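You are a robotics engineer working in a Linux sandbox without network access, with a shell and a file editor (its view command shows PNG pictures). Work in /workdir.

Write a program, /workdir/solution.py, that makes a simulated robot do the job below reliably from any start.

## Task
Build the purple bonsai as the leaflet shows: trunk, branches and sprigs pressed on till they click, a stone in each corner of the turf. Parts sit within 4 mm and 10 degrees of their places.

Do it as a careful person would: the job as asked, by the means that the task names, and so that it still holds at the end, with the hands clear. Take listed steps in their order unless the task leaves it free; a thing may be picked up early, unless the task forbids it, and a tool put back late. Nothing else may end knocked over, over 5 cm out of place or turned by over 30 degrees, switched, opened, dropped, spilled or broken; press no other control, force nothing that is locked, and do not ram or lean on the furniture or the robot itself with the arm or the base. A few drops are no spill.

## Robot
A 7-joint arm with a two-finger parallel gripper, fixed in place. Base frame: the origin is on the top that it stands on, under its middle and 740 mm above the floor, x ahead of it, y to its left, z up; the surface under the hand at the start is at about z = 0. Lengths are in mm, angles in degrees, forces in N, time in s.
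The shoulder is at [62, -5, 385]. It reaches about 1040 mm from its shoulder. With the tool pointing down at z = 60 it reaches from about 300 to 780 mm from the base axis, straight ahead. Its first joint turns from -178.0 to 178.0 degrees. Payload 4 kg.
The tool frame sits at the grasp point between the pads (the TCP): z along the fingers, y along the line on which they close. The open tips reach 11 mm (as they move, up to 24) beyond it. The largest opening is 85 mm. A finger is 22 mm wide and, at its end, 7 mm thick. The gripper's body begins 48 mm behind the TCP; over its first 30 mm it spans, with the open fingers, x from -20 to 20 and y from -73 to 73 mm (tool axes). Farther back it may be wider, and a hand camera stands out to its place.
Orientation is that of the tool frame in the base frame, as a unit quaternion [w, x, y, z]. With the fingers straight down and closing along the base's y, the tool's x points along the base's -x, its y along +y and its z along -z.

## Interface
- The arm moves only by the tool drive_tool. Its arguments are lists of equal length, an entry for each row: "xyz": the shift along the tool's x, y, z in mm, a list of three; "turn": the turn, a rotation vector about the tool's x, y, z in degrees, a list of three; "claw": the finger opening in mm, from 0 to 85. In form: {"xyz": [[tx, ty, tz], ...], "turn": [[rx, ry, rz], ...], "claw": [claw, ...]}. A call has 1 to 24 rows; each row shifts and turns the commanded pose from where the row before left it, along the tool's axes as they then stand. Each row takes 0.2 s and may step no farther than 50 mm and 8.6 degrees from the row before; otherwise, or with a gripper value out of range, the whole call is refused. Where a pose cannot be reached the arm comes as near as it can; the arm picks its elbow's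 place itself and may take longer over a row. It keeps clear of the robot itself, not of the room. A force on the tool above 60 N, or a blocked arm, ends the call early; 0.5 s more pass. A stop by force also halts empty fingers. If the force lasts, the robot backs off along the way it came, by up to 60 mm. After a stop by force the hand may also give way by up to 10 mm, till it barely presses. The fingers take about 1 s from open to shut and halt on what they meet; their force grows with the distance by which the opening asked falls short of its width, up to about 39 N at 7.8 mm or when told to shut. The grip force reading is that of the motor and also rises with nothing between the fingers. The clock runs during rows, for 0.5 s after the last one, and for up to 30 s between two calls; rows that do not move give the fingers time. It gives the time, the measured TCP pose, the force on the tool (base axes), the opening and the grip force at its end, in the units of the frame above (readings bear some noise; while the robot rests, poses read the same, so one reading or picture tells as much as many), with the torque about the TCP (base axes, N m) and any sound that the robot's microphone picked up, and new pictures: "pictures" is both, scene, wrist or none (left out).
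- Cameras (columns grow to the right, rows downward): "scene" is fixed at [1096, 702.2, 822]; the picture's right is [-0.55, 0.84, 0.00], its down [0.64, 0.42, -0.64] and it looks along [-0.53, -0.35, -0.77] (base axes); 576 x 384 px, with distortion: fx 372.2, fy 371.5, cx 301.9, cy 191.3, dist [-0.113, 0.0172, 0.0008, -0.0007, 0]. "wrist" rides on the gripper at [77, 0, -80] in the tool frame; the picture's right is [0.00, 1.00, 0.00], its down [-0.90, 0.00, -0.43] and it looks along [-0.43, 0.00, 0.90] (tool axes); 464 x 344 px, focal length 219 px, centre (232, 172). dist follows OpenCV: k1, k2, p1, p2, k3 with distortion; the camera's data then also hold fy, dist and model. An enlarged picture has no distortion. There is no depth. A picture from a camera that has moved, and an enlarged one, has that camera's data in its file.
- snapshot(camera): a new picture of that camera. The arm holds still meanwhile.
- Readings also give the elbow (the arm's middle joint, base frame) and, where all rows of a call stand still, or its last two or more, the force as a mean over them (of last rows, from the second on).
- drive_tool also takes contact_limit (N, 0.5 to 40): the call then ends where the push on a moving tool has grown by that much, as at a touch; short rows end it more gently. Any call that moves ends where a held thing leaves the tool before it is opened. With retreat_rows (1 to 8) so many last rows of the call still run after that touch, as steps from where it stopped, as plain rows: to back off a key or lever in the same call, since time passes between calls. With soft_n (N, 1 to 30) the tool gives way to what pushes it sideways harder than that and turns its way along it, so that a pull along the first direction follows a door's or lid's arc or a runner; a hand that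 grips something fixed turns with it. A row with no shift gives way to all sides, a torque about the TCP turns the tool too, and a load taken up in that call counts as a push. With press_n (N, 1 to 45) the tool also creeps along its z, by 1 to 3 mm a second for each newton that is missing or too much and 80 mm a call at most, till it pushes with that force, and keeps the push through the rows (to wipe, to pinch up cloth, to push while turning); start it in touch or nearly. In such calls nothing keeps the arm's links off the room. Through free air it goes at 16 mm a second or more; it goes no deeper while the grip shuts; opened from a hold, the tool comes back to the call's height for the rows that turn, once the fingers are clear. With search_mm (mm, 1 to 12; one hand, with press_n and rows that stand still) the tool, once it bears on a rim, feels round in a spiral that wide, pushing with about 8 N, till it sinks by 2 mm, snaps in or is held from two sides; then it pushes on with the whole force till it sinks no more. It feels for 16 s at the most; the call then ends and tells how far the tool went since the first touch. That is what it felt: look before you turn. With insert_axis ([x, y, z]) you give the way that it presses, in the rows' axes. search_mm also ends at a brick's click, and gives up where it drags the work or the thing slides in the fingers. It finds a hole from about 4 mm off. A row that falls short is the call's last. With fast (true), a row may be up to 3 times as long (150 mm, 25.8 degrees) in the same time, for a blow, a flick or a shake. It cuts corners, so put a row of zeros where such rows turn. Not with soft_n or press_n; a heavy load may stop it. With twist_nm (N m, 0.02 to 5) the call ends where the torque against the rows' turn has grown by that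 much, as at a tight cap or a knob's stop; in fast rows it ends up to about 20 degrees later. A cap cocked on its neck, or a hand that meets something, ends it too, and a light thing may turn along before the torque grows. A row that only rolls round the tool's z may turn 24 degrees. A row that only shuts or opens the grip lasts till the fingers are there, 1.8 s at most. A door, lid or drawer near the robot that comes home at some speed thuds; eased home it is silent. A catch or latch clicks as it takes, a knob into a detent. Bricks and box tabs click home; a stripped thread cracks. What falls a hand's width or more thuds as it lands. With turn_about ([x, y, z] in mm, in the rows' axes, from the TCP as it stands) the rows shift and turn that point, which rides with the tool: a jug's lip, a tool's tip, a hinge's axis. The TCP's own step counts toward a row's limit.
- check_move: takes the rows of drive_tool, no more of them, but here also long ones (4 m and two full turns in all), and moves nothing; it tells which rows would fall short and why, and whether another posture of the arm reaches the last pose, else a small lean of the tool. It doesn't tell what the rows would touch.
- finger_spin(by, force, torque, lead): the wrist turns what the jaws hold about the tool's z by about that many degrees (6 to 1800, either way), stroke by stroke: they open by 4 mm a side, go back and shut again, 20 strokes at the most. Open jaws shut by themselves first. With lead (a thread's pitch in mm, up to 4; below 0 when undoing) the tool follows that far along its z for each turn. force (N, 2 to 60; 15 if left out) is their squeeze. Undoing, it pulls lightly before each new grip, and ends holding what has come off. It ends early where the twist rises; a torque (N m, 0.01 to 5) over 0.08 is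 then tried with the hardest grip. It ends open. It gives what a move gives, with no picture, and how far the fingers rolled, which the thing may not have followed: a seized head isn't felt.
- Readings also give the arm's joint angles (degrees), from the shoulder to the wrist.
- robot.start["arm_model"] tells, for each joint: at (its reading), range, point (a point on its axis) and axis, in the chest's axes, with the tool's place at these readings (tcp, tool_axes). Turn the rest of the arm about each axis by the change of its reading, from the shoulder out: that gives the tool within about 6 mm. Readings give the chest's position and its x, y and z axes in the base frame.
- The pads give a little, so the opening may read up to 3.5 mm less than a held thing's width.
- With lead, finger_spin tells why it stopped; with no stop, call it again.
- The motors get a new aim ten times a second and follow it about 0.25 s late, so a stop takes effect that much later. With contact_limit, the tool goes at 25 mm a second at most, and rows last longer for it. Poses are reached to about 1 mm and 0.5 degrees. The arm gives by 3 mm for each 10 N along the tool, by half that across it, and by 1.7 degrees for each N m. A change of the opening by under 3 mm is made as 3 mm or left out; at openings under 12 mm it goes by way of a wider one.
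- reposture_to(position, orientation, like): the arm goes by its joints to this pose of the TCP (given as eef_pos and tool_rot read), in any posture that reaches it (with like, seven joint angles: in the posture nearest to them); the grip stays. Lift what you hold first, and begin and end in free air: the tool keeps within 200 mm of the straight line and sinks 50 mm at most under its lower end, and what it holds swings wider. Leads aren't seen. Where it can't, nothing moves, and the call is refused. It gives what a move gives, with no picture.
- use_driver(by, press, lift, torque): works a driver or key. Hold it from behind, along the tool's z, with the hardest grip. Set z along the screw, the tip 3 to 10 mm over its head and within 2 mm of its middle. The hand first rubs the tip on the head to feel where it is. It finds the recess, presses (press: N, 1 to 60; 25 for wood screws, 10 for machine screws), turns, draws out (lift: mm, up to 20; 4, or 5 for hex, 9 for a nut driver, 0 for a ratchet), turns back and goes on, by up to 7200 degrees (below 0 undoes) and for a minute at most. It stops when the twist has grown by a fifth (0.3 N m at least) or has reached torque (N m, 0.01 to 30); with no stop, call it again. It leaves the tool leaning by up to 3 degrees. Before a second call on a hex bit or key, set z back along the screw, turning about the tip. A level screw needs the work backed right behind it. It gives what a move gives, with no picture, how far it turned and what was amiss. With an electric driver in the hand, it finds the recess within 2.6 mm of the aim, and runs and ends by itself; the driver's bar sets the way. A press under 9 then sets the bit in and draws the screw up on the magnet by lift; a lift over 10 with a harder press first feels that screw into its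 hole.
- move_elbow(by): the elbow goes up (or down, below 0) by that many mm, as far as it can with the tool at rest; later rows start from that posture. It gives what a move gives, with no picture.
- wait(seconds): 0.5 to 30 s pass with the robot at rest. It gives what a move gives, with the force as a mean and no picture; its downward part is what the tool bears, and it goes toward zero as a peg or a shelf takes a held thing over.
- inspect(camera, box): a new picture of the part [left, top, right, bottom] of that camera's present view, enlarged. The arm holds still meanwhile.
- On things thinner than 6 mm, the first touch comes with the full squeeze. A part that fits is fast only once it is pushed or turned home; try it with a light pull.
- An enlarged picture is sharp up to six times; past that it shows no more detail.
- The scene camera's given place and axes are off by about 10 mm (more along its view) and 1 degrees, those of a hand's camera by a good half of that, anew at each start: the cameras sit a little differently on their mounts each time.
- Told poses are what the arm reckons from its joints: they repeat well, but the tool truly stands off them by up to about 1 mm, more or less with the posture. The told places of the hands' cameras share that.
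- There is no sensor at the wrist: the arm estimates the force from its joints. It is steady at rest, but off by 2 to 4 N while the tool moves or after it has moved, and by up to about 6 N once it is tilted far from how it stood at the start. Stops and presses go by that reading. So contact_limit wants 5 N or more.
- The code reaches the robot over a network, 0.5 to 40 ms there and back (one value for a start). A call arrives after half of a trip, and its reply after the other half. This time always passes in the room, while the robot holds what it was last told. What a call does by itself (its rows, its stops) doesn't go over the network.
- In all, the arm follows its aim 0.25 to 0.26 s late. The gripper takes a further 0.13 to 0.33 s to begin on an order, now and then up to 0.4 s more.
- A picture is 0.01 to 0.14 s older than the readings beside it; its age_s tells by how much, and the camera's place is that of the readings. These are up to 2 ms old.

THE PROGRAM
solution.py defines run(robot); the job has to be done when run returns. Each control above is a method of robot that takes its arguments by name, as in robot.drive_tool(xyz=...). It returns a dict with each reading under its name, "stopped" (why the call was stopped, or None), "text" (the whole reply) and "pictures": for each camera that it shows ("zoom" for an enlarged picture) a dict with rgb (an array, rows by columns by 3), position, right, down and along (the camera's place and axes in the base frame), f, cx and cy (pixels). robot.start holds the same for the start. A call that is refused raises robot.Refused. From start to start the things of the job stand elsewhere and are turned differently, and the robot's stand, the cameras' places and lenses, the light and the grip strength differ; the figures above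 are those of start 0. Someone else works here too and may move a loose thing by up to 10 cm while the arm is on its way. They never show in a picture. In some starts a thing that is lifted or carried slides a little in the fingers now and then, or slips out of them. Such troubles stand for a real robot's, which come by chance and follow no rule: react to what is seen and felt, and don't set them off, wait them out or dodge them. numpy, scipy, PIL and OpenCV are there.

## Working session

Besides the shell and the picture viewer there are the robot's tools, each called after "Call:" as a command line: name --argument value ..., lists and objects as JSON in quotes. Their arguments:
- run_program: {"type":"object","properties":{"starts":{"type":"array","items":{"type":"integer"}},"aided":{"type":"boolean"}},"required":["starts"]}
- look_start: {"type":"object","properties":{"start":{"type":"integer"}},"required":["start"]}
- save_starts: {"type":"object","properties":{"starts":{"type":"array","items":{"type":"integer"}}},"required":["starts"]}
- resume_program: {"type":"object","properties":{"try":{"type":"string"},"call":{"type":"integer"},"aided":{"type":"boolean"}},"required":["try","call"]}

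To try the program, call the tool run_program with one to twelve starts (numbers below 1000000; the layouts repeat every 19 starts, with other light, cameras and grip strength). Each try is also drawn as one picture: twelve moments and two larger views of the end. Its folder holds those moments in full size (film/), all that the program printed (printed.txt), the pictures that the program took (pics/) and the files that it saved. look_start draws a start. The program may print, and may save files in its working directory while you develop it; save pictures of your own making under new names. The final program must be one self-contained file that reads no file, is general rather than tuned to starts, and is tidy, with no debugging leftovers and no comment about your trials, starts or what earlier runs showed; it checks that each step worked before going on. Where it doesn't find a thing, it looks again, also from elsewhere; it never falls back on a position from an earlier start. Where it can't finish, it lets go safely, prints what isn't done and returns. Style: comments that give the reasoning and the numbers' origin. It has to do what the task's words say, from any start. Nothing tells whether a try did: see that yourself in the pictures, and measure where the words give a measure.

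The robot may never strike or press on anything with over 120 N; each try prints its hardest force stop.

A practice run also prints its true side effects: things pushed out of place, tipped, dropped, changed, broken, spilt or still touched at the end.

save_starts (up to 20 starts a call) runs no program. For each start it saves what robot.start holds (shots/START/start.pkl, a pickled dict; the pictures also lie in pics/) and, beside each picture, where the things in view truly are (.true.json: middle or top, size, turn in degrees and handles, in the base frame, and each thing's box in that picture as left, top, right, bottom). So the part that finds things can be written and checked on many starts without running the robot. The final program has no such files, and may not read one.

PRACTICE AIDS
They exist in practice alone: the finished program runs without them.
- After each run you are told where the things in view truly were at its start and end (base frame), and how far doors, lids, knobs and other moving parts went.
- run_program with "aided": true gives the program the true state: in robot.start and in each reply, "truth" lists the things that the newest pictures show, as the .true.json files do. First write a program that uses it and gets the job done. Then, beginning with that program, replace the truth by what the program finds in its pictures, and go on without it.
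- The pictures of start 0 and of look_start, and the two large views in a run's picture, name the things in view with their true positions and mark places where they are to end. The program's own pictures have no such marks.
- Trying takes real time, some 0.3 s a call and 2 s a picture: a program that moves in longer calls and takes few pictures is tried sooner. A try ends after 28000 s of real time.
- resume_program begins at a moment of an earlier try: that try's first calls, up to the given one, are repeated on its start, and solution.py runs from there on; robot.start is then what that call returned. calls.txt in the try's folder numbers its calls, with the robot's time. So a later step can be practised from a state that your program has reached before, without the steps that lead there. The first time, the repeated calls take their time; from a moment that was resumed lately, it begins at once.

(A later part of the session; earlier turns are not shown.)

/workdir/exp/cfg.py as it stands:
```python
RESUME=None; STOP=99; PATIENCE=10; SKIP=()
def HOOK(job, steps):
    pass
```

```bash
cd /workdir && ls && cat build.sh && cat prep.py && wc -l src/*
```

```text
__pycache__
build.sh
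dev.py
exp
lg.sh
ln.sh
mont.py
pics
prep.py
runs
sh.sh
shots
solution.py
src
start0
tmp
tr.sh
#!/bin/bash
# ./build.sh [extra files]: all of src/ (plus extras) -> solution.py ; FINAL=1 strips the DEV lines
cd /workdir; cat src/*.py "$@" > solution.py
if [ -n "$FINAL" ]; then sed -i '/# DEV$/d' solution.py; fi
python3 -m py_compile solution.py && wc -l solution.py
#!/usr/bin/env python3
# prep.py [run state [stop]] : builds solution.py (optionally to resume) and tells the call number
import sys,glob,pickle,os
a=sys.argv[1:]; main=os.environ.get('MAIN','')
path=None; stop=int(a[2]) if len(a)>2 else 99
if a and a[0]!='-':
    R=glob.glob(f'/workdir/runs/{a[0]}*')[0]; path=f'{R}/{a[1]}.pkl'; t=pickle.load(open(path,'rb'))['t']
    calls=[l.split() for l in open(R+'/calls.txt') if l[0].isdigit()]
    n=max(int(c[0]) for c in calls if float(c[1])<=t+0.45); print(os.path.basename(R),'call',n,'t',t,calls[n-1:n+1])
open('/workdir/exp/cfg.py','w').write(f'RESUME={path!r}; STOP={stop}; PATIENCE={os.environ.get("PAT",3)}; SKIP={os.environ.get("SKIP","()")}\ndef HOOK(job, steps):\n    '+os.environ.get('HOOK','pass')+'\n')
os.system('cd /workdir && ./build.sh exp/cfg.py exp/state.py '+main)
   106 src/00_head.py
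    25 src/05_dev.py
    93 src/10_kin.py
   399 src/20_vision.py
    68 src/30_hand.py
    52 src/39_limbs.py
   276 src/40_parts.py
   214 src/50_plan.py
   164 src/60_arm.py
   105 src/70_find.py
   307 src/72_find_parts.py
   308 src/80_bench.py
   373 src/85_hold.py
   340 src/90_job.py
  2830 total
```

```bash
cd /workdir && cat src/90_job*
```

```text
# ---------------------------------------------------------------- building

FAULTS = (Trouble, ValueError, IndexError)  # the latter two come from fits that find nothing to go by
PATIENCE = 30  # how many mishaps are put right before the job is given up


class Guess:
    """The odds of where a held part's home truly is, from where the cameras put it. They err most along the hand
    camera's line of sight. Touches narrow it down: a peg slides in from 1 mm off, from 2.5 mm off it still gets
    2.2 mm deep into the socket's mouth, and from 7.5 mm off a pin misses a stem altogether."""

    AXIS = np.arange(-11, 11.1, 0.5)
    HOMES = block(AXIS, AXIS, AXIS).reshape(-1, len(AXIS), 3)  # places x heights

    def __init__(self, depth, sight, along, across):
        self.flat = depth + 0.8  # the height over home at which the part's flat end is felt to bear on the peg
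        spread = along ** 2 * np.outer(sight, sight) + np.diag([across, across, 1.2]) ** 2
        self.odds = (1 + np.sum(self.HOMES @ np.linalg.inv(spread) * self.HOMES, -1) / 6) ** -4.5

    def best(self):
        """The place that is most worth trying."""
        off = cdist(self.HOMES[:, 0], self.HOMES[:, 0])
        k = np.argmax((np.exp(-off ** 2) + 0.1 * (off < 2.5) - 0.3 * (off > 7.5)) @ self.odds.sum(1))
        return np.average(self.HOMES[k], 0, self.odds[off[k] < 1.5].sum(0))

    def stuck_at(self, place):
        off = norm(self.HOMES[..., :2] - place[:2])
        height = self.HOMES[..., 2] + self.flat - 2.2 * np.exp(-(off / 2.6) ** 8)
        self.odds *= (np.exp(-0.5 * ((place[2] - height) / 0.5) ** 2) * (off < 8.3) + 0.03) * (1 - 0.85 * np.exp(-off ** 4))

    def missed_at(self, place):
        self.odds *= (norm(self.HOMES[..., :2] - place[:2]) > 6.8) + 0.01


class Job(Handler):
    mishaps = 0

    def line_up(self, step, place):
        """Brings the held part 8 mm over its peg and measures both: the hand camera sees finely across its line of
        sight, the scene camera makes up for the rest. Returns the tool pose at which the part is home,
        and a guess at its error."""
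        arm, held, height = self.arm, self.held, step.depth + 8
        arm.glide(shifted(self.planter.pose @ place @ inv(held.pose), height * UP), 8)
        DEV["tag"] = "lineup"  # DEV
        radius = {SPRIG: 30, STONE: 70}.get(step.kind, 60)
        views = [arm.look(apply(self.planter.pose @ place, [0, 0, height]), radius, camera) for camera in ("wrist", "scene")]
        before = held.pose  # DEV
        save("lineup%d" % views[0].number, dict(held=held.pose, pivot=held.pivot, planter=self.planter.pose, place=place, step=step.name, built=[(s.name, s.measured) for s in self.built], opening=arm.opening, truth=DEV.get("truth")))  # DEV
        target, doubt = self.measure_mates(place, views, radius)
        log("line up: held", (held.pose - before)[:3, 3], rotvec(held.pose[:3, :3] @ before[:3, :3].T), "match %.2f" % held.match, held.seen_in, "target", ((target.pose - self.planter.pose) @ place)[:3, 3], "match %.2f" % target.match, target.seen_in, "doubt", doubt, "pic", views[0].number); note_truth(held, arm.tool)  # DEV
        sight = unit(arm.tool[:3, :3] @ (held.pose - arm.mount)[:3, 3])
        return (target.pose if target.match > 0.3 else self.planter.pose) @ place @ inv(held.pose), Guess(step.depth, sight, *doubt)

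    def measure_mates(self, place, views, radius):
        """Fits the held part and the tree: first as a whole, then only round the place, as each joint has some play.
        Returns the tree, and how far the two may be off along and across the hand camera's line of sight."""
        held, (wrist, scene) = self.held, views
        target = self.assembly((2, 2, 0.7, 0.2, 0.2, 0.7), place[:3, 3])

        def register(play, focus, reaches):
            """Lays the scene camera's picture on the tree as the hand camera has it. Returns whether they agree."""
            view, tree = scene.behind([held]), Body(target.shape, target.pose, pivot=target.pivot)
            view.play, tree.focus = play * SCENE_PLAY, focus
            fit([tree], [view], reaches)
            scene.pose, scene.play = view.fitted, SCENE_PLAY / 2
            log("   registered %.2f" % tree.match, tree.seen); DEV.setdefault("reg", []).append((tree.match, tree.seen))  # DEV
            return tree.match > 0.3 or tree.seen < 100

        fit_across([target], wrist.behind([held]), (5, 3, 2, 1.2))
        self.planter_in_doubt = not register(2, np.inf, (6, 4, 2.5, 1.5, 1))
        target.play, target.focus, held.play = 0.6 * target.play, radius, hold_play(held.kind)
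        if held.kind is not SPRIG:
            fit([held, target], views, (6, 5, 4, 3, 2, 1.2, 0.8, 0.6))
            return target, (3, 1.5)
        fit_across([held, target], wrist, (6, 5, 4, 3, 2, 1.2, 0.8, 0.6))
        register(1, 40, (3, 2, 1.2, 0.8, 0.6))
        shift = None if self.planter_in_doubt else find_stem(scene, held, wrist.pose[:3, 3])
        if shift is not None:
            target.pose = shifted(target.pose, -shift)
        return target, (3.5 if shift is None else 1.5, 0.6 if target.match > 0.3 and min(*held.seen_in, *target.seen_in) > 18 else 1.5)

    def touch_down(self, step, at):
        """Lowers the held part till it meets something, and sees whether a light push takes it on. Returns the tool's
        pose at the touch."""
        arm = self.arm
        arm.aim = arm.tool
        arm.glide(shifted(at, (step.depth + 3.5) * UP), 3)
        heights = np.r_[step.depth + np.arange(2, -4, -1), np.arange(step.depth - 5, -6, -2)]
        arm.drive([shifted(at, height * UP) for height in heights], contact_limit=6)
        touch = arm.tool
        log("touch at", (arm.tool - at)[:3, 3])  # DEV
        for force in (7, 11):  # it may only have met the socket's chamfer; while it sinks, it is on its way
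            if (arm.tool - at)[2, 3] > step.depth / 3 and arm.opening > 2.5 and (force == 7 or (touch - arm.tool)[2, 3] > 1.2):
                arm.push(force)
                log("pushed to", (arm.tool - at)[:3, 3])  # DEV
        return touch

    def enter(self, step, home, guess, wary):
        """Gets the held part onto its peg and, if the grip allows, presses it home. Returns whether it may be let go.
        While it bears on the peg's end, it is lifted and tried a little aside: rubbing would drag the planter or tip
        the part. A sprig that is all the way down and stands a full push with no click is on the twig beside its pin."""
        arm, clicks, sprig = self.arm, self.arm.clicks, step.kind is SPRIG
        for _ in range(10):
            aside = guess.best()
            log("aimed", aside)  # DEV
            at = shifted(home, aside)
            touch = self.touch_down(step, at)
            if arm.clicks == clicks and not self.holding():
                raise Trouble(f"the {step.kind.name} has slipped out of the fingers")
            height, slid = (arm.tool - at)[2, 3], False
            on = arm.clicks > clicks or -4 < height < 0.55 * step.depth and (not sprig or norm(aside[:2]) < 2 or self.sits(step))
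            if on and (sprig or off_axis(inv(self.held.pose)) < 16.5):  # as by the trunk's stem; from farther out a press would tilt it
                slid = arm.press((9, 13, 17, 22, 28), clicks, min(arm.tool[2, 3] - 3.5, at[2, 3] - 2.5))
            step.fast = arm.clicks > clicks
            if step.fast or on and (not sprig or slid or height > 1.5):
                return step.fast or not (sprig and wary) and self.sits(step)
            (guess.stuck_at if height > 0.55 * step.depth else guess.missed_at)((touch - home)[:3, 3])
            arm.line(shifted(arm.aim, max(step.depth + 5 - height, 5) * UP), 4)
        return False

    def sits(self, step):
        """Whether the held part, which has not clicked, is on its peg. The hand sinks just as far if a branch tips in
        the fingers, or if a sprig slides down beside its pin and leaves the green bare."""
        DEV["tag"] = "sits"  # DEV
        arm, held, seat = self.arm, self.held, self.planter.pose @ step.seat
        if step.kind is SPRIG:
            pin = apply(seat, np.outer((5, 7, 9), UP))
            shown = [arm.look(pin[1], 30, camera).probe("green", pin, 2.5).mean() for camera in ("wrist", "scene")]
            log("pin shows", shown)  # DEV
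            return max(shown) < 0.2
        found = find_in_hand(held, arm.look(apply(arm.tool, held.middle), held.kind.reach + 12), arm.opening)
        log("sits", found, "%.1f %.1f" % gap(arm.tool @ held.pose, seat))  # DEV
        return not found or np.all(np.less(gap(arm.tool @ held.pose, seat), (step.depth - 3, 12)))

    def approach(self, step, costs):
        """Carries the held part over its place, and returns which of the step's ways it is to be left in."""
        self.watch_planter()
        for _ in range(2):  # a part that has slid in the fingers on the way wants another pose of the hand
            before = self.held.pose
            way = self.bring(self.planter.pose @ step.seat @ step.ways, costs, step.kind is SPRIG)
            self.measure_held(rough=step.kind is SPRIG)  # it was seen after the pick, and touch can make up for a little
            if np.all(np.less(gap(before, self.held.pose), (4, 6))):
                break
        return step.ways[way]

    def put(self, step):
        """Leaves the held part in its place. If a sprig will not go on, the hand comes from another side, where the
        cameras err otherwise."""
        arm, costs = self.arm, 2 * step.ways[:, 2, 3]
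        for tries in range(3):
            way = self.approach(step, costs)
            home, guess = self.line_up(step, step.seat @ way)
            if step.kind is STONE:
                arm.aim = arm.tool
                arm.line(shifted(home, -0.8 * UP), 2, contact_limit=10)  # let go in the air, it spins
                log("stone left at", (arm.tool - home)[:3, 3], way[2, 3])  # DEV
                break
            if self.enter(step, home, guess, wary=tries == 0):
                break
            arm.line(shifted(arm.aim, (home[2, 3] + LIFT - arm.aim[2, 3]) * UP), 4)
            self.measure_held(rough=step.kind is SPRIG)
            costs = costs + 5 * short_of(angle_between(step.ways[:, :3, 0], way[:3, 0]), 60)
        else:
            raise Trouble(f"the {step.name} does not go on")
        self.release(step)

    def release(self, step):
        self.let_go(upward=step.kind is SPRIG)
        self.built.append(step)

    def slipped_over(self, step):
        """Whether the fingers have lost a part right over its peg."""
        if self.held is None or step.kind is STONE or self.holding():
            return False
        off = (self.arm.tool @ self.held.pose - self.planter.pose @ step.seat)[:3, 3]
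        return norm(off[:2]) < 15 and off[2] < LIFT + 10

    def press_from_above(self, step):
        """The pads slide on a smooth part from about 20 N on. Fingertips that stand on it need no friction."""
        arm, presses, clicks = self.arm, step.kind.presses, self.arm.clicks
        width, obstacles = presses["width"][0], self.obstacles()
        opening = width + 8 * (width > 0)
        tools = shifted(self.planter.pose @ step.seat @ presses["tool"], 5 * UP)
        cost, q = rate_grips(self.kin, obstacles, tools, np.full(len(tools), opening), 0, arm.joints, 0)
        cost += presses["cost"]
        log("presses", np.sort(cost)[:4], np.argmin(cost))  # DEV
        arm.grip(opening)
        k = self.travel(q, way_back(tools), cost, obstacles)
        if k is None:
            raise Trouble(f"the {step.name} cannot be reached from above")
        arm.glide(tools[k] @ pose([0, 0, -15]), 12)
        arm.line(tools[k], 3, contact_limit=10)
        if width:  # shut any sooner or any farther, the fingers would ride up on a limb and tilt it
            arm.grip(width + 3)
            arm.push(8)
            arm.grip(width - 1 if width > 12 else 0)
        arm.press((8, 14, 20, 27, 35, 45), clicks, arm.tool[2, 3] - 12)
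        step.fast = arm.clicks > clicks
        arm.grip(opening)
        arm.line(way_back(arm.aim), 18)

    def check(self, step, limits=(3, 5)):
        """Measures a part against the planter: a stone to see that it is in its place, a trunk or a branch because
        its turn matters for the parts that go on it. What is not there counts as loose again. Of the 4 mm and
        10 degrees that are allowed, the limits keep some for the error of measuring."""
        DEV["tag"] = "after"  # DEV
        kind, views = step.kind, []
        middle = apply(self.planter.pose @ step.seat, kind.middle)
        play = (3, 3, 0.3, 0.5, 0.5, 8) if kind is STONE else (0.6, 0.6, 0.6, 0.7, 0.7, 2) if step.fast else (1, 1, 4, 2, 2, 2)
        for count in range(4):
            self.vantage(middle, 250, views, (88, 70, 55) if kind is not SPRIG else (55, 42, 30), steep=kind is STONE and not views)
            views.append(self.arm.look(middle, kind.reach + 55))
            if count:
                part = Part(kind, self.planter.pose @ step.seat, play)
                self.built.remove(step)
                part.pivot, base = np.zeros(3), self.assembly((2, 2, 0.3, 0.05, 0.05, 1))
                part.views = self.screened(views, pot=False)
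                self.built.append(step)
                fit([part, base], views, (6, 4, 3, 2, 1.2, 0.8, 0.6))
                seen = inv(base.pose) @ part.pose
                log("check", (seen - step.seat)[:3, 3], rotvec(seen[:3, :3] @ step.seat[:3, :3].T), "match %.2f %.2f" % (part.match, base.match), "presence %.2f" % presence(part, part.views), "base", (base.pose - self.planter.pose)[:3, 3]); note_truth(part)  # DEV
                if base.match < 0.3:
                    self.follow_planter(views)
                elif part.match > 0.4:
                    break
        if not step.fast:  # till it is pressed, it may stand some way up its peg
            seen = shifted(seen, -np.clip((seen - step.seat)[2, 3], 0, step.depth / 2) * UP)
        placed = np.all(np.less(gap(seen, step.seat), limits if kind is STONE else (3.2, 6.5)))
        if placed and (part.match > 0.35 or part.match > 0.2 and presence(part, part.views) > 0.4):
            if step.fast and kind in BLACK_KINDS:
                step.measured = seen
                if base.match > 0.45:
                    self.planter.pose = base.pose
                    self.tune_scene()
        elif kind is STONE or not step.fast or kind is SPRIG and presence(part, part.views) < -0.2:
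            self.built.remove(step)
            step.fast = kind is STONE
            self.loose.append(Part(kind, part.pose))
            raise Trouble(f"the {step.name} is not in its place")

    def review(self):
        """Looks over the whole tree: a falling part may have moved a stone, or the hand may have brushed a sprig off."""
        DEV["tag"] = "review"  # DEV
        views = self.look_round(apply(self.planter.pose, [0, 0, 200]), 330, 170, 3, (55, 42, 30))
        self.follow_planter(views)
        for step, part in list(zip(self.built, self.tree())):
            if step.kind is SPRIG:  # DEV
                log("review", step.name, "%.2f" % presence(part, views))  # DEV
            if step.kind is STONE or step.kind is SPRIG and presence(part, views) < 0.3:
                self.attempt(self.check, step, (3.8, 8.5), tries=1)

    def fit_on(self, step):
        """Does what is left to do of a step."""
        if step not in self.built:
            if self.stock_in_doubt or len(self.loose) + len(self.built) < min(self.counted, PART_COUNT):
                self.survey()
            self.fetch(step)
            dump(self, "held%d" % len(self.built))  # DEV
            try:
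                self.put(step)
            except Trouble:
                if not self.slipped_over(step):
                    raise
                self.release(step)  # it may well have dropped onto its peg, and the hand has to keep clear of it there
                self.check(step)
        if not step.fast:
            dump(self, "set%d" % len(self.built))  # DEV
            self.press_from_above(step)
        if step.kind is not SPRIG or not step.fast:
            self.check(step)
        if not step.fast:
            raise Trouble(f"the {step.name} does not click")

    def attempt(self, action, *arguments, tries=6):
        """Tries an action till it works, putting right what goes wrong in between."""
        for _ in range(tries):
            try:
                self.recover()
                return action(*arguments)
            except FAULTS:
                trouble = sys.exc_info()[1]; log("TROUBLE", trouble); isinstance(trouble, Trouble) or log(traceback.format_exc())  # DEV
                self.surveyed and dump(self, "trouble%d" % self.mishaps)  # DEV
                self.mishaps += 1
                if self.mishaps >= PATIENCE:
                    raise

    def left(self, steps):
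        return [step for step in steps if not (step in self.built and step.fast)]

    def build(self, steps):
        """A step that will not work is tried again in the next round, when the table is clearer."""
        if RESUME: self.attempt = lambda *a, f=self.attempt, **k: delattr(self, "attempt")  # DEV
        self.attempt(lambda: self.survey(self.calibrate()), tries=3)
        if not self.counted:
            raise Trouble("the parts are not to be found")
        dump(self, "bench")  # DEV
        for _ in range(3):
            for step in self.left(steps):
                if steps.index(step) > STOP: return  # DEV
                if steps.index(step) in SKIP: continue  # DEV
                if step.mate is None or not self.left([step.mate]):
                    log("=====", step.name)  # DEV
                    self.attempt(self.fit_on, step)
                    dump(self, "done%d" % steps.index(step))  # DEV
            self.attempt(self.review, tries=2)
            if SKIP: return  # DEV
            if not self.left(steps):
                return

    def leave(self):
        """Empties the hand and takes it well away from the tree."""
        try:
            if self.holding():
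                self.lay_down()
            self.held = None
            self.vantage(apply(self.planter.pose, [0, 0, 150]), 400)
        except FAULTS:
            if self.holding():  # set it down right here
                self.arm.line(shifted(self.arm.aim, -self.arm.aim[2, 3] * UP), contact_limit=5)
                self.let_go()


def run(robot):
    DEV["robot"] = robot; DEV["start"] = robot.start  # DEV
    if RESUME: robot = Resumed(robot)  # DEV
    steps, job = leaflet_steps(), Job(robot)
    if RESUME: job = load(robot.real, RESUME, steps)  # DEV
    HOOK(job, steps)  # DEV
    try:
        job.build(steps)
    except FAULTS as trouble:
        print("Stopped:", trouble)
    except Exception as e: print(repr(e)); log(traceback.format_exc())  # DEV
    save("views", DEV["views"])  # DEV
    if job.surveyed:
        with suppress(*FAULTS):
            job.leave()
    left = [step.name for step in job.left(steps)]
    print(len(left), "left,", job.mishaps, "mishaps"); return  # DEV
    print("Not done: " + ", ".join(left) if left else "The bonsai is built.")
```

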